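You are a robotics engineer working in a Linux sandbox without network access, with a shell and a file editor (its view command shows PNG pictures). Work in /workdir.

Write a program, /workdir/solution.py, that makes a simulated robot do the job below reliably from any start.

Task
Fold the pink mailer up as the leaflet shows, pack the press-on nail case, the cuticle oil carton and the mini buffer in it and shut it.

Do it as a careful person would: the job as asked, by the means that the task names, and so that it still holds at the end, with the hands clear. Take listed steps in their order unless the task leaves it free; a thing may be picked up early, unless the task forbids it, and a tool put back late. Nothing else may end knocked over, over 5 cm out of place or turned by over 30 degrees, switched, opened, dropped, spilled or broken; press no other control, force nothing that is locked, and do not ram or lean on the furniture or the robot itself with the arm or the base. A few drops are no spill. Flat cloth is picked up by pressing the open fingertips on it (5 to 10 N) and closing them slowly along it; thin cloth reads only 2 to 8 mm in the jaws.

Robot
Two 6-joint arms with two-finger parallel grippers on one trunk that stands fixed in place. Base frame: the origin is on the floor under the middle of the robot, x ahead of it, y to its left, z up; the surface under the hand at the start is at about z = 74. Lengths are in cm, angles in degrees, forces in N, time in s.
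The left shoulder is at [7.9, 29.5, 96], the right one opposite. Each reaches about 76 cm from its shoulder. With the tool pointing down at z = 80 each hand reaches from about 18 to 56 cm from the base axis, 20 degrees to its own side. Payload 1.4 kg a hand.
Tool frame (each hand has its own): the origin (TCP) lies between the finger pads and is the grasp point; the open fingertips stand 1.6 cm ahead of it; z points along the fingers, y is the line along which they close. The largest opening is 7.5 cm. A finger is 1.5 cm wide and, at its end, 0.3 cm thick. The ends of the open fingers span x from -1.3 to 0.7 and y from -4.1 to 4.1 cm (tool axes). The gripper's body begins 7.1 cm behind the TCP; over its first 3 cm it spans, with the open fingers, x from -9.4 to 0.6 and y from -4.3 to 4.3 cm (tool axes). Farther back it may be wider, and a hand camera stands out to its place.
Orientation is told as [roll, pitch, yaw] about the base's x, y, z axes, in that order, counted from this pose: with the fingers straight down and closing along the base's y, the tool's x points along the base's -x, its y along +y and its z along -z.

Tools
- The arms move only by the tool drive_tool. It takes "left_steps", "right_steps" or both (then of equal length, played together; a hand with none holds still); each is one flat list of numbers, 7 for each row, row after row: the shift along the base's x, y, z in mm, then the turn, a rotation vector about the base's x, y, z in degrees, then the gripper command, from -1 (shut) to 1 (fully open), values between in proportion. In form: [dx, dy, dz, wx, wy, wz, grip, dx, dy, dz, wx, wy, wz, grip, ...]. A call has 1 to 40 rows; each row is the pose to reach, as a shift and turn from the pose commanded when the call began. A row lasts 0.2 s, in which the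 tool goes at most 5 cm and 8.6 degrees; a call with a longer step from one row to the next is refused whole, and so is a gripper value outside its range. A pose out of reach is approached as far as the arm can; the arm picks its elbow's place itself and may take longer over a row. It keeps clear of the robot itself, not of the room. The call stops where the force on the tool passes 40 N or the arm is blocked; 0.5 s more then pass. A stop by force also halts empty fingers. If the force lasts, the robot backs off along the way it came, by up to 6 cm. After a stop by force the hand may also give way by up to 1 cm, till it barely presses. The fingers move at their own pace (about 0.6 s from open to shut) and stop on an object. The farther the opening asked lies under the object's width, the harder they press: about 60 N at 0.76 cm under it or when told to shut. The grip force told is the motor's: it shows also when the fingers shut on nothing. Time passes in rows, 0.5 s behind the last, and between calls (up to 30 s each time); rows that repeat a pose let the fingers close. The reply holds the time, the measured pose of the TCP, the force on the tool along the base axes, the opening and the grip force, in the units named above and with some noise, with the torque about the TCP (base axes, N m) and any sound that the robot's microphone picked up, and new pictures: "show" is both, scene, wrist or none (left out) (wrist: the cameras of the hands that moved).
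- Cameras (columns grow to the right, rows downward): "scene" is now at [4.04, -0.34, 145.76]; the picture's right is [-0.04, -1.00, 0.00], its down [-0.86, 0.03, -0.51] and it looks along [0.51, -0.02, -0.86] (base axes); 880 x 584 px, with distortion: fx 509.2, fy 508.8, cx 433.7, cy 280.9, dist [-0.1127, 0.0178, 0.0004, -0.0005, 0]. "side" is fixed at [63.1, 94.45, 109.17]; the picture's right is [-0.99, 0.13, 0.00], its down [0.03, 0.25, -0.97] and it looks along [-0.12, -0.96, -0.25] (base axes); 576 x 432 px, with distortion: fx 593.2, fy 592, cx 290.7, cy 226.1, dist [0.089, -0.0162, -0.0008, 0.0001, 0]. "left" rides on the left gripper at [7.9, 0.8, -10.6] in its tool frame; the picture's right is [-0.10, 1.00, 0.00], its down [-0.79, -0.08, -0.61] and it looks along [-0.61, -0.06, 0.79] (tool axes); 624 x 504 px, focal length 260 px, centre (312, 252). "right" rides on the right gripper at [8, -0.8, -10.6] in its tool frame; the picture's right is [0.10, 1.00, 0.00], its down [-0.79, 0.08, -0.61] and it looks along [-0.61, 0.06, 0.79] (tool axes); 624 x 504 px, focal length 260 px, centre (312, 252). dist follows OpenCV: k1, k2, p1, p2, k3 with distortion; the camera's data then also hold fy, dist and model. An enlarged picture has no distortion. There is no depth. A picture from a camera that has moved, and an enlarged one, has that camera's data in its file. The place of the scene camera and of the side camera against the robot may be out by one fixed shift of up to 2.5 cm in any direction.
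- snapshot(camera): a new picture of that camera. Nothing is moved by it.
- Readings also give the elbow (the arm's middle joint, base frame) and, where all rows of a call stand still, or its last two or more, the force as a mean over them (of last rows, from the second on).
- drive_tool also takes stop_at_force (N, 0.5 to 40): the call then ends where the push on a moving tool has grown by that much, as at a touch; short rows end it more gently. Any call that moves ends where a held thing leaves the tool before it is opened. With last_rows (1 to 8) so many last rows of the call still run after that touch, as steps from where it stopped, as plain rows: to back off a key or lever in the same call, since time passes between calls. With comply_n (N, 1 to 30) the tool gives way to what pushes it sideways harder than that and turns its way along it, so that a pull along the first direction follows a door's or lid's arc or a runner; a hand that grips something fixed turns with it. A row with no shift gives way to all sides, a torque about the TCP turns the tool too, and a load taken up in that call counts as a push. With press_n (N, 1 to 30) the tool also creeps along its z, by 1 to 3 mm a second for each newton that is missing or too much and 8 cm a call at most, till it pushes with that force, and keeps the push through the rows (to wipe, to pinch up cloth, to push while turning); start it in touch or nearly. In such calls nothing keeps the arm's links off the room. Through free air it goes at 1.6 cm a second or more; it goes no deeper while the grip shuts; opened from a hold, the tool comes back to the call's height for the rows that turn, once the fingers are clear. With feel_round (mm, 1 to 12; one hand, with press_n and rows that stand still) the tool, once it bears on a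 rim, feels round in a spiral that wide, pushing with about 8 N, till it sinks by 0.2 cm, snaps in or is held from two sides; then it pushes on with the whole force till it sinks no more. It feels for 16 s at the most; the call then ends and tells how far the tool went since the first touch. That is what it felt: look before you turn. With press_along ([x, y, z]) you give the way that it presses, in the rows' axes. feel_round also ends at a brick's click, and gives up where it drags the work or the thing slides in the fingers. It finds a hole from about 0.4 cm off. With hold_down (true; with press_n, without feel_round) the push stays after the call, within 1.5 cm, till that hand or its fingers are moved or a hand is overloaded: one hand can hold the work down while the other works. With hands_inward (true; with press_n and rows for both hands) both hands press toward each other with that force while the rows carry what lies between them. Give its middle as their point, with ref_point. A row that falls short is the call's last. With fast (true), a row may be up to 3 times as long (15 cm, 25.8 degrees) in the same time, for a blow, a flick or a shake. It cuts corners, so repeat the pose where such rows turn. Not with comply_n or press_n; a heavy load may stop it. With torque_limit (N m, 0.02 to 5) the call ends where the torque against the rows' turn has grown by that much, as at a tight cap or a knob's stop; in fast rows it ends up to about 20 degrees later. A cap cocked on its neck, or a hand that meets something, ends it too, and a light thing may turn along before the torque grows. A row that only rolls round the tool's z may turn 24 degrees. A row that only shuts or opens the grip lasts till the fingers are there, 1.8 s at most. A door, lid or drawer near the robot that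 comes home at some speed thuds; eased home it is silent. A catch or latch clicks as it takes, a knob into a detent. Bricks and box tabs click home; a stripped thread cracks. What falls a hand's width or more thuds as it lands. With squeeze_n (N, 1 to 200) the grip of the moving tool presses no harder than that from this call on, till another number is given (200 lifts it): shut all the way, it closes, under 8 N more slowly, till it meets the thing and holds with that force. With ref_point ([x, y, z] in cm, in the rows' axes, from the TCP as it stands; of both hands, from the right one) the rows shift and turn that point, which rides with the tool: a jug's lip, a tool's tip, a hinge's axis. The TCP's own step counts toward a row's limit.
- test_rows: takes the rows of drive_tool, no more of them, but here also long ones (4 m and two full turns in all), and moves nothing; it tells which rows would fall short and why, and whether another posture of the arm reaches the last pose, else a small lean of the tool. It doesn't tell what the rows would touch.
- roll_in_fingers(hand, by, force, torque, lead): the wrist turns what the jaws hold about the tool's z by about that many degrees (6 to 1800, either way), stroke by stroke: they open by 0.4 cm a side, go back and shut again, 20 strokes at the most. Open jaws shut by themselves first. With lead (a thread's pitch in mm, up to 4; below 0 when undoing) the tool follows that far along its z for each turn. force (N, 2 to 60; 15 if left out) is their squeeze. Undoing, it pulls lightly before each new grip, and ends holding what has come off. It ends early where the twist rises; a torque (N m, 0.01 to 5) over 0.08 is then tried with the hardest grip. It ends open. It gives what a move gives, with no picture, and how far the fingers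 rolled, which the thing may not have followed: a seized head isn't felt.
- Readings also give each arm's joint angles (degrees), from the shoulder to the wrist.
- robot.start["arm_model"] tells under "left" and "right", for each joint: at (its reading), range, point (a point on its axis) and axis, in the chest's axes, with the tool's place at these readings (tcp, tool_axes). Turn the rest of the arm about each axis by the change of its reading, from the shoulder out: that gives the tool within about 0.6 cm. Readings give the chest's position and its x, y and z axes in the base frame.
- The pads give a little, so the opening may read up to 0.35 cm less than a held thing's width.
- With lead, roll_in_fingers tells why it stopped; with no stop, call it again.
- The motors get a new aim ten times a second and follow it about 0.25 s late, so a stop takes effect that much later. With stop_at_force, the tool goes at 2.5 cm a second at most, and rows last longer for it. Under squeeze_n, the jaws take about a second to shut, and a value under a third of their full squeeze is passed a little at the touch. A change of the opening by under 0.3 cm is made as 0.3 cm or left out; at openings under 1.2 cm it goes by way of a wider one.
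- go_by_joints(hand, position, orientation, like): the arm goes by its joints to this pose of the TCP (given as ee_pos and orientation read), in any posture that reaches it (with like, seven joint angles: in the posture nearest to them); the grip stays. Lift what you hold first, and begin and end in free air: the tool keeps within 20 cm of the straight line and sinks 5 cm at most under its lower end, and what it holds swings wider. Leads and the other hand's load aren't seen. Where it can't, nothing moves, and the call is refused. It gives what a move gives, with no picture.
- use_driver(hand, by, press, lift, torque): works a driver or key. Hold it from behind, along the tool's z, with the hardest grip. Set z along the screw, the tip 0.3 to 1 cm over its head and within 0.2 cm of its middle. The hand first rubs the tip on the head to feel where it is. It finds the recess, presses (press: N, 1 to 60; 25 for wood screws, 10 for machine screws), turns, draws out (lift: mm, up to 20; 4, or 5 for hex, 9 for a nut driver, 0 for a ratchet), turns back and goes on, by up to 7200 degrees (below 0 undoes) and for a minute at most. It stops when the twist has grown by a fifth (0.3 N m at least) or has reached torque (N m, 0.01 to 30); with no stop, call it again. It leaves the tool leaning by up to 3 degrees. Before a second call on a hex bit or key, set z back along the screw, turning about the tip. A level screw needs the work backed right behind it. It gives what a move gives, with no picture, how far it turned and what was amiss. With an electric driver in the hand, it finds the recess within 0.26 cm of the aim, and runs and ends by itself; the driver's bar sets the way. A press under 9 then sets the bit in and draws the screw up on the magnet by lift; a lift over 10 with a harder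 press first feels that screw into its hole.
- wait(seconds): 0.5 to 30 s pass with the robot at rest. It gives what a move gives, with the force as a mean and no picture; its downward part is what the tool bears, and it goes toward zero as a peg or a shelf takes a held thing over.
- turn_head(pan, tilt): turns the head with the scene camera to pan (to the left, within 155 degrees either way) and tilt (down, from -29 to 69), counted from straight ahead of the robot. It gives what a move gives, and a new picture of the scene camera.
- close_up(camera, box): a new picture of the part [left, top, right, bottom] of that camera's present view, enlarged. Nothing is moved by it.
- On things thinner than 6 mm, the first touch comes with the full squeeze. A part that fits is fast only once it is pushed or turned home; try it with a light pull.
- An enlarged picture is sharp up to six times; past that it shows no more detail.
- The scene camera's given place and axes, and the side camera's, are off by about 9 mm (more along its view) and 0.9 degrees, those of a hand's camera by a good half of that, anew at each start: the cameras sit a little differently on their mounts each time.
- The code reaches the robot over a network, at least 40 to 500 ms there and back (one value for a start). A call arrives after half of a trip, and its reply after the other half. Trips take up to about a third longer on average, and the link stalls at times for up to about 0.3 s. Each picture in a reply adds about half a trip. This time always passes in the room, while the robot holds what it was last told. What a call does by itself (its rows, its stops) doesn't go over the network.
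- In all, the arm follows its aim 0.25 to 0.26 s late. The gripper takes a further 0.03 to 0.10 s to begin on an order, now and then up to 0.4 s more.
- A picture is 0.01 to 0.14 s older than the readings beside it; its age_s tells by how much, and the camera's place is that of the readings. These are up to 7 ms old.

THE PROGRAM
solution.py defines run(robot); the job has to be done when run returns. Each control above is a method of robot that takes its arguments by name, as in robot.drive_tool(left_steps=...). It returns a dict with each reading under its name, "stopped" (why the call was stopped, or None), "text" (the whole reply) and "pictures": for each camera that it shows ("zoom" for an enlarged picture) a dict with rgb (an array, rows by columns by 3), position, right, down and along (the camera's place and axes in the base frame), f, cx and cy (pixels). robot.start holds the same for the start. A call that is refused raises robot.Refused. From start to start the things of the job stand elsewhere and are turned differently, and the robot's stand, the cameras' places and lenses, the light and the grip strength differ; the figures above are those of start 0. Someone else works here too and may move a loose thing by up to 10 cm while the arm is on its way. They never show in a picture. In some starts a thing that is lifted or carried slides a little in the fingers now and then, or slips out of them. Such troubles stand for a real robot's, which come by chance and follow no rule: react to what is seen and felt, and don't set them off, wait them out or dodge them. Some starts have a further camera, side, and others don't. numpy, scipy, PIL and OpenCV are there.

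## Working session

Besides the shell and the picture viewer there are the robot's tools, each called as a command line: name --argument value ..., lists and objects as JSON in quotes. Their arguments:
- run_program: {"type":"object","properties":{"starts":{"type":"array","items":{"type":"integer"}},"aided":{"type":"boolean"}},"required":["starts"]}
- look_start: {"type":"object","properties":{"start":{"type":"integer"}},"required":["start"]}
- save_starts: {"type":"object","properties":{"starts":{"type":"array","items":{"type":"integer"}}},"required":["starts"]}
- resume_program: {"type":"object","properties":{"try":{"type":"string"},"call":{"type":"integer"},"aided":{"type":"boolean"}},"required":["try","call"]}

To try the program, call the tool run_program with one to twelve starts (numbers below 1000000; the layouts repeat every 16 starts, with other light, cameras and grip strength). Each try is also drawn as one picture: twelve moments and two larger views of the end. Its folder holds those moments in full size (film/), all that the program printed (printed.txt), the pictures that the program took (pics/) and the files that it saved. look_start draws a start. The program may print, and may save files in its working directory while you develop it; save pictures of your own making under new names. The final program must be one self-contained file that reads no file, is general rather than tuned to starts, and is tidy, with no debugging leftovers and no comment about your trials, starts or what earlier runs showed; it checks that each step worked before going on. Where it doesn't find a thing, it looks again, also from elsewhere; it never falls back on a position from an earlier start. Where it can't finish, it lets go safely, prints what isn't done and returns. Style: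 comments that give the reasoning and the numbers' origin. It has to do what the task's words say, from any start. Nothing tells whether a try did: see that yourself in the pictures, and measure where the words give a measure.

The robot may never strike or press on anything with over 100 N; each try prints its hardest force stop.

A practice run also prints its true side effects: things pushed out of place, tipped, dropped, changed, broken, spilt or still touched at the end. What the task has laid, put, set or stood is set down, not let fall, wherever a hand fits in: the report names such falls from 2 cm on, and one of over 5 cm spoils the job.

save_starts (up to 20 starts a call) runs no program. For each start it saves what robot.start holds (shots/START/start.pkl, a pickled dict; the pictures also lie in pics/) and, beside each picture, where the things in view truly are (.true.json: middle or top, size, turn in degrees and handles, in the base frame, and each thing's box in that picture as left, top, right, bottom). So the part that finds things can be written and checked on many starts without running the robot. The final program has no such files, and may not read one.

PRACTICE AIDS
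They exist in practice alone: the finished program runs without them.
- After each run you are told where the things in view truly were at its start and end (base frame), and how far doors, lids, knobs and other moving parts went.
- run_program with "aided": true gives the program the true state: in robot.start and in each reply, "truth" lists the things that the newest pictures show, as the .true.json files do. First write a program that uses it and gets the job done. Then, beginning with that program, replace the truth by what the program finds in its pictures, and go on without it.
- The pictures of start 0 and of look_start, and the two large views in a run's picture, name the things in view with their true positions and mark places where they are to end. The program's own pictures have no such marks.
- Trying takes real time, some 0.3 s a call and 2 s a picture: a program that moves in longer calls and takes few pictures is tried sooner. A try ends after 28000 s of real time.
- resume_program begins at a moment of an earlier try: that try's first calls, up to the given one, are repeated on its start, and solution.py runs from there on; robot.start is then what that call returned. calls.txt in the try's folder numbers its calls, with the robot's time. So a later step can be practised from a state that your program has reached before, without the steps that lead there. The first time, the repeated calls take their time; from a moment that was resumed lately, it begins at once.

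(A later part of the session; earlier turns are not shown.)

```bash
cd /workdir; ls dev; cat dev/mk.sh; cat dev/base.py
```

```text
base.py
e1.py
e2.py
e3.py
e4.py
kin.py
lib.py
mk.sh
model.py
mont.py
prim.py
rect.py
see.py
t.py
top.py
#!/bin/bash
cd /workdir/dev
if [ "$1" = -r ]; then R=$2; C=$3; shift 3; cat "$@" > ../solution.py
python3 -c "
import pickle,glob
d=pickle.load(open(glob.glob('/workdir/runs/$R*/state.pkl')[0],'rb'))
open('/workdir/solution.py','a').write('\nRESUME=%r\n'%pickle.dumps(d[$C]))"
else cat "$@" > ../solution.py; fi
python3 -m py_compile ../solution.py
import numpy as np, cv2, json, pickle
from itertools import product
from scipy.optimize import least_squares
from scipy.spatial.transform import Rotation as Rot, Slerp
np.set_printoptions(precision=2, suppress=True, linewidth=200)
R0 = np.diag([-1.0, 1.0, -1.0])
def A(*a): return np.array(a[0] if len(a)==1 else a, float)
def unit(v): v=A(v); return v/np.linalg.norm(v)
def rot(axis, deg): return Rot.from_rotvec(unit(axis)*np.radians(deg)).as_matrix()
def rv(R): return np.degrees(Rot.from_matrix(R).as_rotvec())
def ori(o): return Rot.from_euler('xyz', o, degrees=True).as_matrix() @ R0
def to_ori(R): return Rot.from_matrix(R @ R0).as_euler('xyz', degrees=True)
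def frame(z, x):
    z=unit(z); x=A(x); x=unit(x-z*(x@z)); return np.c_[x, np.cross(z,x), z]
def project(pic, P):
    P=np.atleast_2d(P)-pic['position']
    z=P@pic['along']; x=P@pic['right']/z; y=P@pic['down']/z
    if 'dist' in pic:
        k1,k2,p1,p2,k3=pic['dist']; r=x*x+y*y; g=1+k1*r+k2*r*r+k3*r**3
        x,y=x*g+2*p1*x*y+p2*(r+2*x*x), y*g+p1*(r+2*y*y)+2*p2*x*y
    return np.c_[pic['f']*x+pic['cx'], pic.get('fy',pic['f'])*y+pic['cy']]
def extra(r):
    return ' / '.join(l for l in r['text'].split('\n') if not l.startswith(('t:','left_','right_','chest','head pan','left joints allow','right joints allow','picture','truth','stops so far')) and l.strip())
RESUME=None
class Counter:
    def __init__(s,robot,n=0): s._r=robot; s.n=n; s.start=robot.start; s.Refused=robot.Refused
    def __getattr__(s,k):
        f=getattr(s._r,k)
        def call(**kw):
            s.n+=1; return f(**kw)
        return call
class Rig:
    def __init__(s, robot, cmd=None):
        s.robot=Counter(robot); s.r=robot.start; s.T={}; s.log={}; s.fix={h:(np.zeros(3),np.eye(3)) for h in ('left','right')}; s.mounts={'left':[],'right':[]}
        if RESUME:
            st=pickle.loads(RESUME); s.robot.n=st['n']; s.cmd=st['cmd']; s.grip=st['grip']; s.r=st['r']; s.T=st['T']; s.fix=st.get('fix',s.fix); s.mounts=st.get('mounts',s.mounts); s.pics={}; s.take(robot.start); return
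        s.cmd=cmd or {h:s.pose(h) for h in ('left','right')}
        s.grip={h:float(np.clip(s.r[h+'_opening']/3.75-1,-1,1)) for h in ('left','right')}
        s.pics=dict(s.r.get('pictures',{})); s.take(s.r)
    def take(s, r):
        if 'left_ee_pos' in r: s.r=r
        s.pics.update(r.get('pictures',{}))
        s.seen=[t['name'] for t in r.get('truth',[])]
        for t in r.get('truth',[]): s.T[t['name']]=t
        return r
    def mark(s,tag=''):
        s.log[s.robot.n]=dict(n=s.robot.n,cmd=dict(s.cmd),grip=dict(s.grip),r={k:v for k,v in s.r.items() if k.startswith(('left','right','t')) and k not in('text','truth')},T=dict(s.T),fix=dict(s.fix),mounts={h:list(v) for h,v in s.mounts.items()})
        pickle.dump(s.log,open('state.pkl','wb'))
        return s.robot.n
    def raw(s,h): return A(s.r[h+'_ee_pos']), ori(s.r[h+'_orientation'])
    def pose(s,h):
        p,R=s.raw(h); return p+s.fix[h][0], s.fix[h][1]@R
    def correct(s,h,shift,turn):
        s.fix[h]=(s.fix[h][0]+shift,turn@s.fix[h][1]); s.cmd[h]=(s.cmd[h][0]+shift,turn@s.cmd[h][1])
    def force(s,h): return A(s.r[h+'_ft_force'])
    def move(s, paths, step=2.5, turn=7.0, hold=0, **kw):
        """paths: hand -> list of (p,R,grip), same length for both"""
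        hs=list(paths); n=len(paths[hs[0]]); rows={h:[] for h in hs}
        last={h:(*s.cmd[h], s.grip[h]) for h in hs}
        for i in range(n):
            k=1
            tg={}
            for h in hs:
                w=paths[h][i]; p=last[h][0] if w[0] is None else A(w[0]); R=last[h][1] if w[1] is None else w[1]
                g=w[2] if len(w)>2 and w[2] is not None else last[h][2]
                tg[h]=(p,R,g)
                k=max(k,int(np.ceil(np.linalg.norm(p-last[h][0])/step)), int(np.ceil(np.linalg.norm(rv(R@last[h][1].T))/turn)))
            for h in hs:
                p0,Ra,g0=last[h]; p,R,g=tg[h]; w=np.radians(rv(R@Ra.T))
                for j in range(1,k+1): rows[h].append((p0+(p-p0)*j/k, Rot.from_rotvec(w*j/k).as_matrix()@Ra, g))
                last[h]=tg[h]
        for h in hs: rows[h]+= [rows[h][-1]]*hold
        N=len(rows[hs[0]])
        for a in range(0,N,40):
            args={}
            for h in hs:
                p0,Ra=s.cmd[h]
                args[h+'_steps']=[float(v) for p,R,g in rows[h][a:a+40] for v in (*((p-p0)*10),*rv(R@Ra.T),g)]
            k2=dict(kw)
            if a+40<N: k2.pop('show',None)
            r=s.take(s.robot.drive_tool(**args,**k2))
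            for h in hs:
                p,R,g=rows[h][a:a+40][-1]; s.cmd[h]=(p,R); s.grip[h]=g
            ex=extra(r)
            if ex: print('   >>',ex)
            if r['stopped'] or 'short by' in ex or 'approached' in ex:
                r['short']=True
                if r['stopped']: print('STOPPED',r['stopped'])
                for h in hs: s.cmd[h]=s.pose(h)
                return r
        return r
    def go(s,h,p=None,R=None,g=None,**kw): return s.move({h:[(p,R,g)]},**kw)
    def press(s,h,force,step=0.4,n=15,d=(0,0,-1)):
        d=unit(d)
        for i in range(n):
            f=-s.force(h)@d
            if f>force-1 and i: return True
            s.go(h,s.cmd[h][0]+d*min(step,max(0.15,(force-f)/15)))
        return False
    def zoom(s,cam,P,half):
        c=project(s.pics[cam],A(P))[0]; H,W=s.pics[cam]['rgb'].shape[:2]
        hh=half*H/W
        x=np.clip(c[0],half,W-half); y=np.clip(c[1],hh,H-hh)
        return s.take(s.robot.close_up(camera=cam,box=[int(x-half),int(y-hh),int(x+half),int(y+hh)]))['pictures']['zoom']
    def snap(s,cam): return s.take(s.robot.snapshot(camera=cam))['pictures'][cam]
    def say(s,tag,hs=('left','right')):
        out=f"{tag} t={s.r['t']}"
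        for h in hs:
            p,R=s.pose(h); out+=f" | {h[0]} p={p} dp={p-s.cmd[h][0]} dr={rv(R@s.cmd[h][1].T).round(1)} F={s.force(h)} o={s.r[h+'_opening']}"
        print(out)
    def angles(s):
        return {''.join(w[0] for w in n.split()[2:]):t['now'] for n,t in s.T.items() if 'now' in t and n in s.seen}
```

```bash
cd /workdir/dev; cat kin.py; cat model.py
```

```text
LIM=A([[-148,173],[-88,118],[2,175],[-88,88],[2,178],[-118,118]])
def ik(h,p,R):
    """returns joints (6), margin (deg, <0 infeasible), points shoulder, elbow, j4, wrist"""
    sg=1 if h=='right' else -1
    b=A(6,-30*sg,96); W=A(p)-16.63*R[:,2]-4.39*R[:,0]
    az=np.arctan2(W[1]-b[1],W[0]-b[0]); er=A(np.cos(az),np.sin(az),0); et=A(-er[1],er[0],0); ez=A(0,0,1)
    z=R[:,2]; ph=np.arctan2(-z[2],z@er); lat=np.arcsin(np.clip(z@et,-1,1))
    d=er*np.cos(ph)-ez*np.sin(ph); up=er*np.sin(ph)+ez*np.cos(ph)
    J4=W-7.39*d; S=b+2*er; r=(J4-S)@er; hh=(J4-S)[2]; L=np.hypot(r,hh)
    a1,a2,off=26.4,np.hypot(24.5,6),np.arctan2(6,24.5)
    over=L-(a1+a2); L=min(L,a1+a2-1e-6)
    al=np.arccos(np.clip((a1*a1+L*L-a2*a2)/(2*a1*L),-1,1)); be=np.arccos(np.clip((a1*a1+a2*a2-L*L)/(2*a1*a2),-1,1))
    q2=np.pi/2-np.arctan2(hh,r)-al; q3=np.pi-be+off; q4=ph-q2-(q3-np.pi/2)
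    x0=-up; q6=np.arctan2(np.cross(x0,R[:,0])@z,x0@R[:,0])
    q=np.degrees([sg*az,q2,q3,q4,np.pi/2-sg*lat,sg*q6])
    m=min((q-LIM[:,0]).min(),(LIM[:,1]-q).min(),-over*8)
    return q,m,A([S,S+a1*(er*np.sin(q2)+ez*np.cos(q2)),J4,W])
UP=A(0,0,1)
def tool(lean_dir,lean,xdir):
    l=np.radians(lean); return frame(-UP*np.cos(l)-unit(lean_dir)*np.sin(l),xdir)
def tcp_for(tip,R,local=(0,0,1.6)): return A(tip)-R@A(local)
def low_for(tip,R,op=0):
    """TCP that puts the lowest corner of the finger ends at the height of tip, their middle over tip"""
    p=tcp_for(tip,R); return p+UP*(0.6*abs(R[2,0])+(0.3+op/2)*abs(R[2,1]))
def hand_spheres(h,p,R,op=0):
    """rough cover of hand, wrist and forearm: rows x,y,z,r"""
    q,m,(S,E,J4,W)=ik(h,p,R)
    L=[(0,s*op/2,0.9,0.7) for s in (-1,1)]+[(-1,s*(op/2+.3),-1.6,1.6) for s in (-1,1)]
    L+=[(x,s*(op/2+1),-4.8,1.4) for s in (-1,1) for x in (-0.6,-3,-5.5)]+[(-8.5,s*(op/2+1),-5.8,1) for s in (-1,1)]
    L+=[(x,y,-7.6,1.4) for x in (-0.7,-4.4,-8.5) for y in (-3,0,3)]
    L+=[(-4.4,0,z,3) for z in (-10,-12.5,-15,-17.5)]+[(8.5,0.8*(1 if h=='left' else -1),-12.0,1.6),(5,0,-12.4,.6),(2,0,-12.4,.6)]
    L=A(L); P=p+L[:,:3]@R.T
    d=unit(W-J4); n=unit(np.cross(J4-S,E-S)); out=np.cross(n,d); out=out*np.sign(np.cross(UP,W-S)@np.cross(d,out)+1e-9)*-1
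    X=[(*(W+out*5.5),3.2),(*(J4+out*4),3.2),(*J4,4)]+[(*(J4+(E-J4)*t),4) for t in (.25,.5,.75,1)]
    return np.r_[np.c_[P,L[:,3]],A(X)]

def fk(h,q):
    sg=1 if h=='right' else -1
    az,q2,q3,q4,q5,q6=np.radians(q)*A(sg,1,1,1,1,sg)
    er=A(np.cos(az),np.sin(az),0); et=A(-er[1],er[0],0)
    def d(a): return er*np.cos(a)-UP*np.sin(a)
    ph3=q2+q3-np.pi/2; ph=ph3+q4; lat=sg*(np.pi/2-q5)
    W=A(6,-30*sg,96)+2*er+26.4*d(q2-np.pi/2)+24.5*d(ph3)+6*d(ph3-np.pi/2)+7.39*d(ph)
    z=d(ph)*np.cos(lat)+et*np.sin(lat); x0=-d(ph-np.pi/2)
    R=frame(z,rot(z,np.degrees(q6))@x0)
    return W+16.63*R[:,2]+4.39*R[:,0],R
def plate_gap(S):
    q=np.maximum(A(-50,-50,79.5)-S[:,:3],S[:,:3]-A(16.1,50,85.4))
    return (np.linalg.norm(np.maximum(0,q),axis=1)+np.minimum(0,q.max(1))-S[:,3]).min()
def clear(h,p,R,op,M,skip=(),first=4):
    """joint margin, table gap, plate gap, nearest panel (finger ends left out)"""
    S=hand_spheres(h,p,R,op)[first:]; m=ik(h,p,R)[1]
    g={n:(M.gap(n,S[:,:3])-S[:,3]).min() for n in PANELS if n not in skip}; n=min(g,key=g.get)
    return m,(S[:,2]-S[:,3]).min()-TABLE,plate_gap(S),g[n],n
TABLE, CARD = 74.0, 0.3
def _panels():
    """name -> (parent, a point of its crease, outward direction, outline), in the flat blank's (u, v)."""
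    def rect(u0, u1, v0, v1): return [(u0, v0), (u1, v0), (u1, v1), (u0, v1)]
    P = {'base': (None, (0, 0), (1, 0), rect(-9.82, 9.82, -5.9, 5.9)),
         'front': ('base', (0, -5.9), (0, -1), rect(-9.48, 9.48, -12.2, -5.9)),
         'back': ('base', (0, 5.9), (0, 1), rect(-9.48, 9.48, 5.9, 12.2)),
         'lid': ('back', (0, 12.2), (0, 1), rect(-8.73, 8.73, 12.2, 23.6)),
         'tuck': ('lid', (0, 23.6), (0, 1), [(-8.17, 23.6), (8.17, 23.6), (8.17, 27.5), (6.4, 29.3), (-6.4, 29.3), (-8.17, 27.5)])}
    ear = [(9.5, 6.1), (14.95, 6.1), (14.95, 10.3), (12.35, 11.75), (9.5, 11.75)]
    wing = [(8.73 + 5.27 * k, 12.4 + 5.0 * k ** 1.8) for k in np.linspace(0, 1, 6)] + [(14, 21.1), (8.73, 23)]
    for s, n in ((1, 'R'), (-1, 'L')):
        def side(pts, t=1): return [(s * u, t * v) for u, v in pts]
        P['fear' + n] = ('front', (s * 9.5, 0), (s, 0), side(ear, -1))
        P['bear' + n] = ('back', (s * 9.5, 0), (s, 0), side(ear))
        P['wing' + n] = ('lid', (s * 8.73, 0), (s, 0), side(wing))
        P['outer' + n] = ('base', (s * 9.82, 0), (s, 0), side(rect(9.82, 16.12, -5.9, 5.9)))
        P['top' + n] = ('outer' + n, (s * 16.12, 0), (s, 0), side(rect(16.12, 16.82, -5.6, 5.6)))
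        P['inner' + n] = ('top' + n, (s * 16.82, 0), (s, 0), side([(16.82, -5.6), (22.85, -5.3), (22.85, 5.3), (16.82, 5.6)]))
    return P
PANELS = _panels()
class Mailer:
    """Place of the base (its middle and turn) and the fold angle of every crease."""
    def __init__(s, c, yaw, **ang):
        s.c = A(c[0], c[1], TABLE); s.yaw = yaw; s.R = rot(UP, yaw); s.u, s.v = s.R[:, 0], s.R[:, 1]; s.ang = ang; s._f = {}
    def but(s, **ang): return Mailer(s.c, s.yaw, **{**s.ang, **ang})
    def at(s, u, v, z=0): return s.c + s.R @ A(u, v, z)
    def dir(s, u, v, z=0): return s.R @ unit((u, v, z))
    def local(s, p): return (A(p) - s.c) @ s.R
    def frame(s, name):
        if name not in s._f:
            parent, o, d, _ = PANELS[name]
            if parent is None: s._f[name] = s.R, s.c + UP * CARD / 2
            else:
                R, t = s.frame(parent); o = A(*o, 0); Q = R @ rot((d[1], -d[0], 0), s.ang.get(name, 0))
                s._f[name] = Q, t + R @ o - Q @ o
        return s._f[name]
    def on(s, name, u, v, w=0):
        R, t = s.frame(name); return t + R @ A(u, v, w)
    def outline(s, name, w=0):
        R, t = s.frame(name); P = A(PANELS[name][3]); return t + np.c_[P, np.full(len(P), w)] @ R.T
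    def gap(s, name, X):
        """Distance of the points X from the panel's card."""
        R, t = s.frame(name); L = (X - t) @ R; P = A(PANELS[name][3]); E = np.roll(P, -1, 0) - P
        D = L[:, None, :2] - P; k = np.clip((D * E).sum(2) / (E * E).sum(1), 0, 1)
        edge = np.linalg.norm(D - k[..., None] * E, axis=2).min(1)
        cr = E[:, 0] * D[..., 1] - E[:, 1] * D[..., 0]
        edge[(cr > 0).all(1) | (cr < 0).all(1)] = 0
        return np.hypot(edge, L[:, 2]) - CARD / 2
```

```bash
cd /workdir/dev; cat see.py; cat prim.py; cat e2.py; cat lib.py
```

```text
NAMES = list(PANELS)
SLOTS = [[(s * u, t * v) for u, v in ((8.9, 2.0), (9.35, 2.0), (9.35, 4.4), (8.9, 4.4))] for s in (1, -1) for t in (1, -1)]
def _samples(pitch=0.7):
    """Points along the blank's cut edges and creases: panel, place, direction, and whether it is a crease."""
    rows = []
    def line(k, a, b, crease):
        a, b = A(a), A(b); n = max(1, round(np.linalg.norm(b - a) / pitch))
        rows.extend((k, *(a + (b - a) * (i + .5) / n), *unit(b - a), crease) for i in range(n))
    for k, (name, (parent, o, d, P)) in enumerate(PANELS.items()):
        for a, b in zip(P, P[1:] + P[:1]):
            mid = (A(a) + A(b)) / 2
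            if any(q == name and abs((A(a) - o2) @ d2) + abs((A(b) - o2) @ d2) < .02 for q, o2, d2, _ in PANELS.values()): continue
            line(k, a, b, parent is not None and abs((mid - o) @ d) < .01)
    return A(rows)
SAMPLES = _samples()
def _below(name): return {name}.union(*[_below(n) for n, p in PANELS.items() if p[0] == name])
BELOW = {n: np.isin(SAMPLES[:, 0], [NAMES.index(m) for m in _below(n)]) for n in NAMES}
def _sides(P):
    P = A(P); E = np.roll(P, -1, 0) - P; N = np.c_[-E[:, 1], E[:, 0]] / np.linalg.norm(E, axis=1)[:, None]
    N *= np.sign(((P.mean(0) - P) * N).sum(1))[:, None]; return N.T, (P * N).sum(1)
SIDES = {n: _sides(p[3]) for n, p in PANELS.items()}
def card_depth(M, eye, X, rim=0.0):
    """Where the rays from eye through X first meet card, as a share of the way to X (inf: nowhere)."""
    first = np.full(len(X), np.inf)
    for n in NAMES:
        R, t = M.frame(n); e = (eye - t) @ R; D = (X - eye) @ R
        k = (np.sign(e[2]) * CARD / 2 - e[2]) / (D[:, 2] + 1e-9); N, c = SIDES[n]
        hit = (k > 0) & ((e[:2] + k[:, None] * D[:, :2]) @ N - c > -rim).all(1)
        first = np.where(hit, np.minimum(first, k), first)
    return first
class View:
    """A picture made ready for fitting; turn and shift correct its camera's place."""
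    def __init__(s, pic, pivot=None, arms=()):
        s.cam = {k: v for k, v in pic.items() if k != 'rgb'}; s.rgb = pic['rgb']
        s.eye = A(pic['position']); s.axes = A([pic['right'], pic['down'], pic['along']]).T
        s.pivot = s.eye if pivot is None else A(pivot); s.turn = np.eye(3); s.shift = np.zeros(3)
        lg = np.log(cv2.GaussianBlur(s.rgb.astype(np.float32), (0, 0), 0.9) + 12)
        s.pink = lg[..., 0] + lg[..., 2] - 2 * lg[..., 1]; s.light = lg.mean(2); s.red = lg[..., 0]
        s.blind = np.zeros(s.pink.shape, np.float32)
        for X in arms:
            X = X[(X - s.eye) @ pic['along'] > 0.35 * np.linalg.norm(X - s.eye, axis=1)]
            if len(X) > 2: cv2.fillConvexPoly(s.blind, cv2.convexHull(np.int32(np.clip(project(pic, X), -5000, 5000))), 1)
        s.blind = cv2.dilate(s.blind, np.ones((11, 11)))
    def true(s, p): return s.pivot + s.turn @ (p - s.pivot) + s.shift
    def camera(s):
        Q = s.turn @ s.axes
        return {**s.cam, 'position': s.true(s.eye), 'right': Q[:, 0], 'down': Q[:, 1], 'along': Q[:, 2]}
    def edges(s, M):
        """The model's edges in sight: index, place, pixel, normal in the picture (off the card), on the outline or not."""
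        cam = s.camera(); eye = cam['position']; X = np.zeros((len(SAMPLES), 3)); T = X.copy()
        for k, n in enumerate(NAMES):
            R, t = M.frame(n); i = SAMPLES[:, 0] == k
            X[i] = t + SAMPLES[i, 1:3] @ R[:, :2].T + R[:, 2] * np.sign((eye - t) @ R[:, 2]) * CARD / 2
            T[i] = SAMPLES[i, 3:5] @ R[:, :2].T
        D = X - eye; dist = np.linalg.norm(D, axis=1)
        i = np.flatnonzero(D @ cam['along'] > 0.45 * dist); px = project(cam, X[i]); H, W = s.pink.shape
        ok = (px > 4).all(1) & (px < (W - 5, H - 5)).all(1); i, px = i[ok], px[ok]
        side = np.cross(D[i], T[i]); side /= np.linalg.norm(side, axis=1)[:, None] + 1e-9
        k = card_depth(M, eye, np.r_[X[i], X[i] + side * .45, X[i] - side * .45]).reshape(3, -1)
        ok = (k[0] > 1 - 0.35 / dist[i]) & (np.isfinite(k[1]) | np.isfinite(k[2]))
        side *= np.where(np.isfinite(k[2]), 1, -1)[:, None]; rim = np.isinf(k[1:]).any(0)
        t = project(cam, X[i] + T[i] * .1) - px; N = np.c_[-t[:, 1], t[:, 0]] / (np.linalg.norm(t, axis=1)[:, None] + 1e-9)
        N *= np.sign(((project(cam, X[i] + side * .1) - px) * N).sum(1))[:, None]
        return i[ok], X[i][ok], px[ok], N[ok], rim[ok]
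    def evidence(s, X, px, N, rim, reach, step):
        """How much like the expected edge the picture looks (0 to 1) at each offset along the normals."""
        k = max(2, round(0.25 * s.cam['f'] / np.median(np.linalg.norm(X - s.eye, axis=1)) / step))
        off = np.arange(-reach - k, reach + k + 1) * step; T = N[:, ::-1] * (-1, 1)
        def grab(im, slide=(-1, 0, 1), edge=cv2.BORDER_REPLICATE):
            return sum(cv2.remap(im, (px[:, None] + N[:, None] * off[:, None] + T[:, None] * a * k * step * .7).astype(np.float32), None,
                                 cv2.INTER_LINEAR, borderMode=edge, borderValue=1) for a in slide) / len(slide)
        pink, light, blind = grab(s.pink), grab(s.light), grab(s.blind, (0,), cv2.BORDER_CONSTANT)[:, k:-k]
        fall = pink[:, k - k // 2:-k - k // 2] - pink[:, k + k // 2:len(off) - k + k // 2]
        a, b, c = light[:, :-2 * k], light[:, k:-k], light[:, 2 * k:]
        line = np.maximum(np.abs(light[:, k - 1:-k - 1] - light[:, k + 1:len(off) - k + 1]) / .08, ((a + c) / 2 - b) / .04)
        line = line * (np.abs(pink[:, :-2 * k] - pink[:, 2 * k:]) < .25)
        L = np.where(rim[:, None], np.maximum(fall, 0) / .12, np.maximum(line, 0) * .5) ** 2
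        L = L / (1 + L) * np.where(rim, 1, .6)[:, None]
        return L * (blind < .01) + 0.1 * (blind >= .01)
def fit(view, M, spread, rounds=(2.5, 1.0, 0.4), rng=np.random.default_rng(0)):
    """Fit camera, blank and creases to a picture. spread: how unsure each is ('turn' deg, 'shift' cm, 'place' cm, 'yaw' deg, crease deg)."""
    free = [n for n in NAMES if n in spread]
    sd = A([spread.get('turn', 1e-3)] * 3 + [spread.get('shift', 1e-3)] * 3 + [spread.get('place', 1e-3)] * 2 + [spread.get('yaw', 1e-3)] + [spread[n] for n in free])
    total = np.zeros(len(sd)); rad = np.pi / 180
    for reach in rounds:
        i, X, px, N, rim = view.edges(M)
        if len(i) < 12: return M, 0.0, sd
        cam = view.camera(); depth = np.median((X - cam['position']) @ cam['along']); step = max(0.6, 0.06 * cam['f'] / depth)
        n = int(reach * cam['f'] / depth / step) + 2; L = view.evidence(X, px, N, rim, n, step)
        G = np.stack([((project(cam, X + e * .05) - px) * N).sum(1) / .05 for e in np.eye(3)], 1) / step
        J = [-np.cross(X - view.true(view.pivot), G) * rad, -G, G[:, :2], np.cross(X - M.c, G)[:, 2:] * rad]
        for name in free:
            (R, t), (_, o, d, _) = M.frame(name), PANELS[name]
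            J.append((np.cross(X - t - R @ A(*o, 0), G) @ R @ A(d[1], -d[0], 0) * rad * BELOW[name][i])[:, None])
        J = np.hstack(J) * sd; z0 = total / sd; z = np.zeros(len(sd)); off = np.arange(-n, n + 1); rows = np.arange(len(i))
        if reach > 1.5:
            # Search widely first, narrowing round the best guesses.
            mean, cov = z.copy(), np.eye(len(sd))
            for blur in (6, 5, 4, 3, 2.5, 2):
                B = np.pad(cv2.GaussianBlur(cv2.dilate(L.astype(np.float32), np.ones((1, int(blur) * 2 - 1))), (31, 1), blur / 1.5), ((0, 0), (1, 1)), constant_values=.1)
                Z = rng.multivariate_normal(mean, cov, 1500)
                score = B[rows, np.clip(np.rint(Z @ J.T) + n + 1, 0, 2 * n + 2).astype(int)].sum(1) - 1.5 * ((Z + z0) ** 2).sum(1)
                top = Z[np.argsort(-score)[:60]]; mean, cov = top.mean(0), np.cov(top.T) * 1.3 + 1e-4 * np.eye(len(sd))
            z = mean
        for width in np.geomspace(min(6, n / 2.5), 1.5, 8):
            K = np.exp(-.5 * ((off - (J @ z)[:, None]) / width) ** 2); W = K * L ** 2; w = W.sum(1)
            aim = (W * off).sum(1) / (w + 1e-9); w = w / (w + 0.05 * K.sum(1) + 1e-9) / (4 * max(width, 2) ** 2)
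            Hs = J.T @ (J * w[:, None]) + np.eye(len(sd)); z = np.linalg.solve(Hs, J.T @ (w * aim) - z0)
        d = z * sd; total += d
        view.turn = Rot.from_rotvec(d[:3] * rad).as_matrix() @ view.turn; view.shift = view.shift + d[3:6]
        M = Mailer(M.c[:2] + d[6:8], M.yaw + d[8], **{**M.ang, **{m: M.ang.get(m, 0) + a for m, a in zip(free, d[9:])}})
    got = L[rows, np.clip(np.rint(J @ z) + n, 0, 2 * n).astype(int)]; seen = np.abs(got - .1) > 1e-6
    return M, float((got[rim & seen] > .4).mean()) if (rim & seen).any() else 0.0, np.sqrt(np.diag(np.linalg.inv(Hs))) * sd

def hand_hulls(p, R, op, pad=0.0):
    """Fingers, body and wrist of a hand as point sets whose convex hulls cover them."""
    plate = [(0.6, 1.6, .3), (-0.6, 1.6, .3), (0.6, -1.2, .9), (-5.8, -3.7, 1.6), (-9.5, -5.2, 2.4), (-9.5, -6.2, 2.6), (0.6, -6.2, 2.6)]
    parts = [[(x, s * (op / 2 + t), z) for x, z, w in plate for t in (0, w)] for s in (-1, 1)]
    parts += [list(product((-9.8, 0.6), (-5, 5), (-5.8, -9))), list(product((-7.6, -1.2), (-3.2, 3.2), (-9, -20)))]
    return [p + (A(P)[:, None] + pad * np.r_[np.eye(3), -np.eye(3)]).reshape(-1, 3) @ R.T for P in parts]
def arm_hulls(h, p, R, op, pad=1.0):
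    S, E, J, W = ik(h, p, R)[2]; ball = A(list(product((-1, 0, 1), repeat=3)))[np.arange(27) != 13]; ball /= np.linalg.norm(ball, axis=1)[:, None]
    cam = p + R @ A(8.5, 0, -12)
    links = [(S, E, 5.5), (E, J, 6.0), (J, W, 7.0), (cam, cam, 2.3), (cam, p + R @ A(-2, 0, -12.4), .8)]
    return hand_hulls(p, R, op, pad) + [np.r_[a + ball * (r + pad), b + ball * (r + pad)] for a, b, r in links]
def mount_error(pic, p, R, op):
    """Shift of a hand's camera (tool axes) that puts the fingertips where the picture shows them; None if they are not clear."""
    tips = p + A([(0.6, s * (op / 2 + .15), 1.6) for s in (-1, 1)]) @ R.T; found = []
    red = cv2.GaussianBlur(pic['rgb'][..., 0].astype(np.float32), (0, 0), 0.7)
    for x, y in np.int32(project(pic, tips)):
        win = red[y - 30:y + 45, x - 30:x + 30]; ground, finger = np.median(win[:8]), np.percentile(win, 5)
        if ground < 1.7 * finger + 10: return None
        n, lab = cv2.connectedComponents(cv2.morphologyEx((win < .55 * finger + .45 * ground).astype(np.uint8), cv2.MORPH_OPEN, np.ones((3, 3))))
        ys, xs = np.nonzero(lab == 1 + np.argmax(np.bincount(lab[-1], minlength=n + 1)[1:]))
        if len(ys) < 100 or ys.min() < 3 or (ys <= ys.min() + 3).sum() > 45: return None
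        found.append((x - 30 + xs[ys <= ys.min() + 2].mean(), y - 30 + ys.min() - .5))
    r = least_squares(lambda d: (project({**pic, 'position': pic['position'] + R @ d}, tips) - found).ravel(), np.zeros(3), diff_step=None)
    return r.x if np.abs(r.fun).max() < 2.5 and np.linalg.norm(r.x) < 2 else None
SHORT={'fw':'front','bw':'back','lfe':'fearL','rfe':'fearR','lbe':'bearL','rbe':'bearR','low':'outerL','row':'outerR','lwt':'topL','rwt':'topR','liw':'innerL','riw':'innerR','l':'lid','llw':'wingL','rlw':'wingR','tf':'tuck'}
def true(g):
    m=g.T['pink mailer']
    a={SHORT[''.join(w[0] for w in n.split()[2:])]:t['now'] for n,t in g.T.items() if 'now' in t and n.startswith('pink mailer')}
    return Mailer(m['centre'],m['yaw'],**a)
def tip(g,h):
    p,R=g.pose(h); return p+R[:,2]*1.6
def rep(g,tag,hs=('right',)):
    M=true(g); m=g.T['pink mailer']
    ang={k:round(v) for k,v in M.ang.items()}; old=getattr(g,'old',{}); g.old={**old,**{k:v for k,v in ang.items() if abs(v-old.get(k,0))>1}}
    print(g.mark(),tag,M.c[:2],M.yaw,m['tilt'] or '',' '.join(f'{k}={v}' for k,v in ang.items() if abs(v-old.get(k,0))>1),*[f"{h[0]}{M.local(tip(g,h)).round(1)} o{g.r[h+'_opening']} F{(g.force(h)@M.R).round()}" for h in hs])
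    return M
def og(o): return float(np.clip(o/3.75-1,-1,1))
OTHER={'left':'right','right':'left'}
def room(g,h,p,R,op,M):
    S=hand_spheres(h,p,R,op); o=OTHER[h]; O=hand_spheres(o,*g.pose(o),g.r[o+'_opening'])
    d=[(S[:,2]-S[:,3]).min()-TABLE,plate_gap(S),(np.linalg.norm(S[:,None,:3]-O[:,:3],axis=2)-S[:,3:]-O[:,3]).min()-1]
    return min(d+[(M.gap(n,S[:,:3])-S[:,3]).min() for n in PANELS])
def travel(g,h,p,R,op,M,**kw):
    """to a pose through free air"""
    p0,Ra=g.cmd[h]; o=max(op,g.r[h+'_opening']); best=None
    for rise in (0,3,6,10,14,18,24):
      for back in ((0,) if rise==0 else (0,1)):
        top=min(p0[2],p[2])+rise
        def lifted(p,R):
            q=p-back*R[:,2]*min(rise,5); return A(q[0],q[1],max(q[2],top))
        a,b=lifted(p0,Ra),lifted(p,R); (qa,ma,_),(qb,mb,_)=ik(h,a,Ra),ik(h,b,R)
        n=int(max(np.abs(qb-qa).max()/6,np.linalg.norm(b-a)/3))+1
        path=[(p0+(a-p0)*k,Ra) for k in (.5,1)]+[fk(h,qa+(qb-qa)*k/n) for k in range(1,n)]+[(b+(p-b)*k,R) for k in (0,.5)]
        if min(ma,mb)<1 and rise: continue
        c=min(room(g,h,*w,o,M) for w in path)
        if best is None or c>best[0]+0.3: best=c,path
      if best[0]>1.5: break
    if best[0]<0.5: print('travel clearance',round(best[0],1))
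    return g.move({h:[(*w,og(op)) for w in best[1]]+[(p,R,og(op))]},step=3.5,turn=8,**kw)
def settle(g,h,p,R,tol=0.15,n=3):
    for i in range(n):
        q,Q=g.pose(h); e=p-q; w=rv(R@Q.T)
        if np.linalg.norm(e)<tol and np.linalg.norm(w)<1.5: break
        g.go(h,g.cmd[h][0]+e,Rot.from_rotvec(np.radians(w)*0.7).as_matrix()@g.cmd[h][1])
def hold(g,h,M,u,v,R,op=7.5,F=20):
    p=low_for(M.at(u,v,CARD),R,op)
    travel(g,h,p+UP*1.5,R,op,M,squeeze_n=200); settle(g,h,p+UP*0.8,R,0.3,1)
    bear(g,h,F)
def leave(g,h,M,d=6):
    p,R=g.pose(h); g.go(h,p-R[:,2]*d*0.5+UP*d*0.5,R)
def park(g,h,M):
    travel(g,h,A(14,58 if h=='left' else -58,103),rot(UP,45 if h=='left' else -45)@R0,7.5,M)
def bear(g,h,F=25):
    """press both fingertips down; the wrist gives way till they share the load"""
    for i in range(4):
        R=g.pose(h)[1]; g.go(h,hold=11,press_n=F,press_along=[0,0,-1],comply_n=3)
        if i and np.linalg.norm(rv(g.pose(h)[1]@R.T))<0.7: break
    g.cmd[h]=g.pose(h)
def unload(g,h,grip=None,up=6):
    g.go(h,g.cmd[h][0]+UP*up,None,grip,step=1.5); g.cmd[h]=g.pose(h)
def draw(V,M,name):
    im=V.rgb[...,::-1].copy(); im[V.blind>0]//=2
    i,X,px,N,rim=V.edges(M)
    for p,r in zip(px,rim): cv2.circle(im,tuple(np.int32(p*16)),16,(0,140,0) if r else (200,0,0),-1,cv2.LINE_AA,4)
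    cv2.imwrite(name+'.jpg',im)
def hand_view(g,h):
    pic=g.snap(h); p,R=g.raw(h); op=g.r[h+'_opening']
    if op>6 and len(g.mounts[h])<7:
        d=mount_error(pic,p,R,op)
        if d is not None: g.mounts[h].append(d)
    d=np.median(g.mounts[h],0) if g.mounts[h] else np.zeros(3); q,Q=g.pose(h); T=Q@R.T
    pic={**pic,'position':q+T@(pic['position']+R@d-p),**{k:T@pic[k] for k in ('right','down','along')}}
    o=OTHER[h]
    return View(pic,q,hand_hulls(q,Q,op)+arm_hulls(o,*g.pose(o),g.r[o+'_opening']))
def look(g,h,M,**spread):
    V=hand_view(g,h); M2,q,sd=fit(V,M,{'turn':2.5,'shift':.6,**spread}); draw(V,M2,f'fit{g.robot.n:03d}')
    g.correct(h,V.shift,V.turn)
    print(f'  look {h[0]} q={q:.2f} fix',M.R.T@g.fix[h][0],(M.R.T@rv(g.fix[h][1])).round(1),{k:round(M2.ang[k]) for k in spread if k in PANELS} or '')
    return M2
def lift_edge(g,h,M,edge,out,R,deg=45,sq=14,F=28,gap=0.5,pics=False):
    """edge: point on the table under the panel's edge; out: outward direction; R: level tool, closing along out"""
    s=np.sign(R[:,1]@out); ax=np.cross(out,UP); R=rot(ax,-2.3)@R
    p=edge+out*gap-R@A(0,s*3.75,1.6)+UP*0.6*abs(R[2,0])
    travel(g,h,p+UP*5,R,7.5,M,squeeze_n=200); look(g,h,M)
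    g.go(h,p+UP*1.3,R); settle(g,h,p+UP*0.8,R,0.15,2); look(g,h,M); settle(g,h,p+UP*0.6,R,0.15,1)
    bear(g,h,F); look(g,h,M); p,R=g.pose(h); got=(p+R@A(0,s*3.75,1.6)-edge)@out
    print('  gap',got.round(2),'z',[(p+R@A(0,k*3.9,1.6))[2].round(2) for k in (s,-s)])
    g.go(h,None,None,og(7.5-max(got,0)-0.5),squeeze_n=sq,hold=3,show='wrist' if pics else 'none'); log=[g.r[h+'_opening']]
    p0,Ra=g.cmd[h]; c=p0+Ra@A(0,-s*(g.r[h+'_opening']/2+.15),1.6)
    for part in np.split(np.arange(3,deg+1,3),3):
        g.move({h:[(c+rot(ax,a)@(p0-c),rot(ax,a)@Ra,og(log[0]-0.8)) for a in part]},show='wrist' if pics else 'none'); log+=[g.r[h+'_opening'],round(g.force(h)[2])]
    rep(g,f'rolled {log}',())
    unload(g,h,1,8)
def grip_pose(M,name,pt,beta,flip):
    """tool in the panel's plane, tips at pt, coming from beyond the free edge and turned by beta along the crease"""
    Q,t=M.frame(name); d=A(*PANELS[name][2],0); e=np.cross(UP,d); b=np.radians(beta)
    R=frame(-Q@(d*np.cos(b)+e*np.sin(b)),Q@(e*np.cos(b)-d*np.sin(b))*flip)
    return tcp_for(M.on(name,*pt),R),R
def run(robot):
    g=Rig(robot); g.snap('scene'); M=rep(g,'start',())
    h='right'
    lift_edge(g,h,M,M.at(14,19.2),M.u,frame(-UP,-M.v),pics=True); g.go(h,g.cmd[h][0]+UP*5,show='scene'); M=rep(g,'lifted',())
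    lift_edge(g,h,M,M.at(4.5,-12.2),-M.v,frame(-UP,M.u),pics=True); g.go(h,g.cmd[h][0]+UP*5)
    park(g,h,M); g.snap('scene'); M=rep(g,'lifted',())
    h='left'
    lift_edge(g,h,M,M.at(-22.85,0),-M.u,tool(-M.v,30,-M.v),pics=True); g.go(h,g.cmd[h][0]+UP*5)
    park(g,h,M); g.snap('scene'); M=rep(g,'lifted',())
import os
_d=os.path.dirname(os.path.abspath(__file__))
for _f in ('base','kin','model','see'): exec(open(f'{_d}/{_f}.py').read())
def load(f):
    p=json.load(open(f[:-4]+'.json'))
    for k in ('position','right','down','along','dist'):
        if k in p: p[k]=A(p[k])
    p['rgb']=cv2.imread(f)[...,::-1].copy(); return p
def draw(V,M,S=1.5,label=''):
    im=cv2.resize(V.rgb[...,::-1],None,fx=S,fy=S,interpolation=cv2.INTER_CUBIC)
    i,X,px,N,rim=V.edges(M)
    for p,r in zip(px,rim): cv2.circle(im,tuple(np.int32(((p+.5)*S-.5)*16)),20,(0,140,0) if r else (200,0,0),-1,cv2.LINE_AA,4)
    cv2.putText(im,label,(4,18),0,.6,(0,0,255),2)
    return im
def sheet(ims,cols,w=None,out='/workdir/v/m.png'):
    from mont import mont; mont(ims,cols,w or ims[0].shape[1],out)
```

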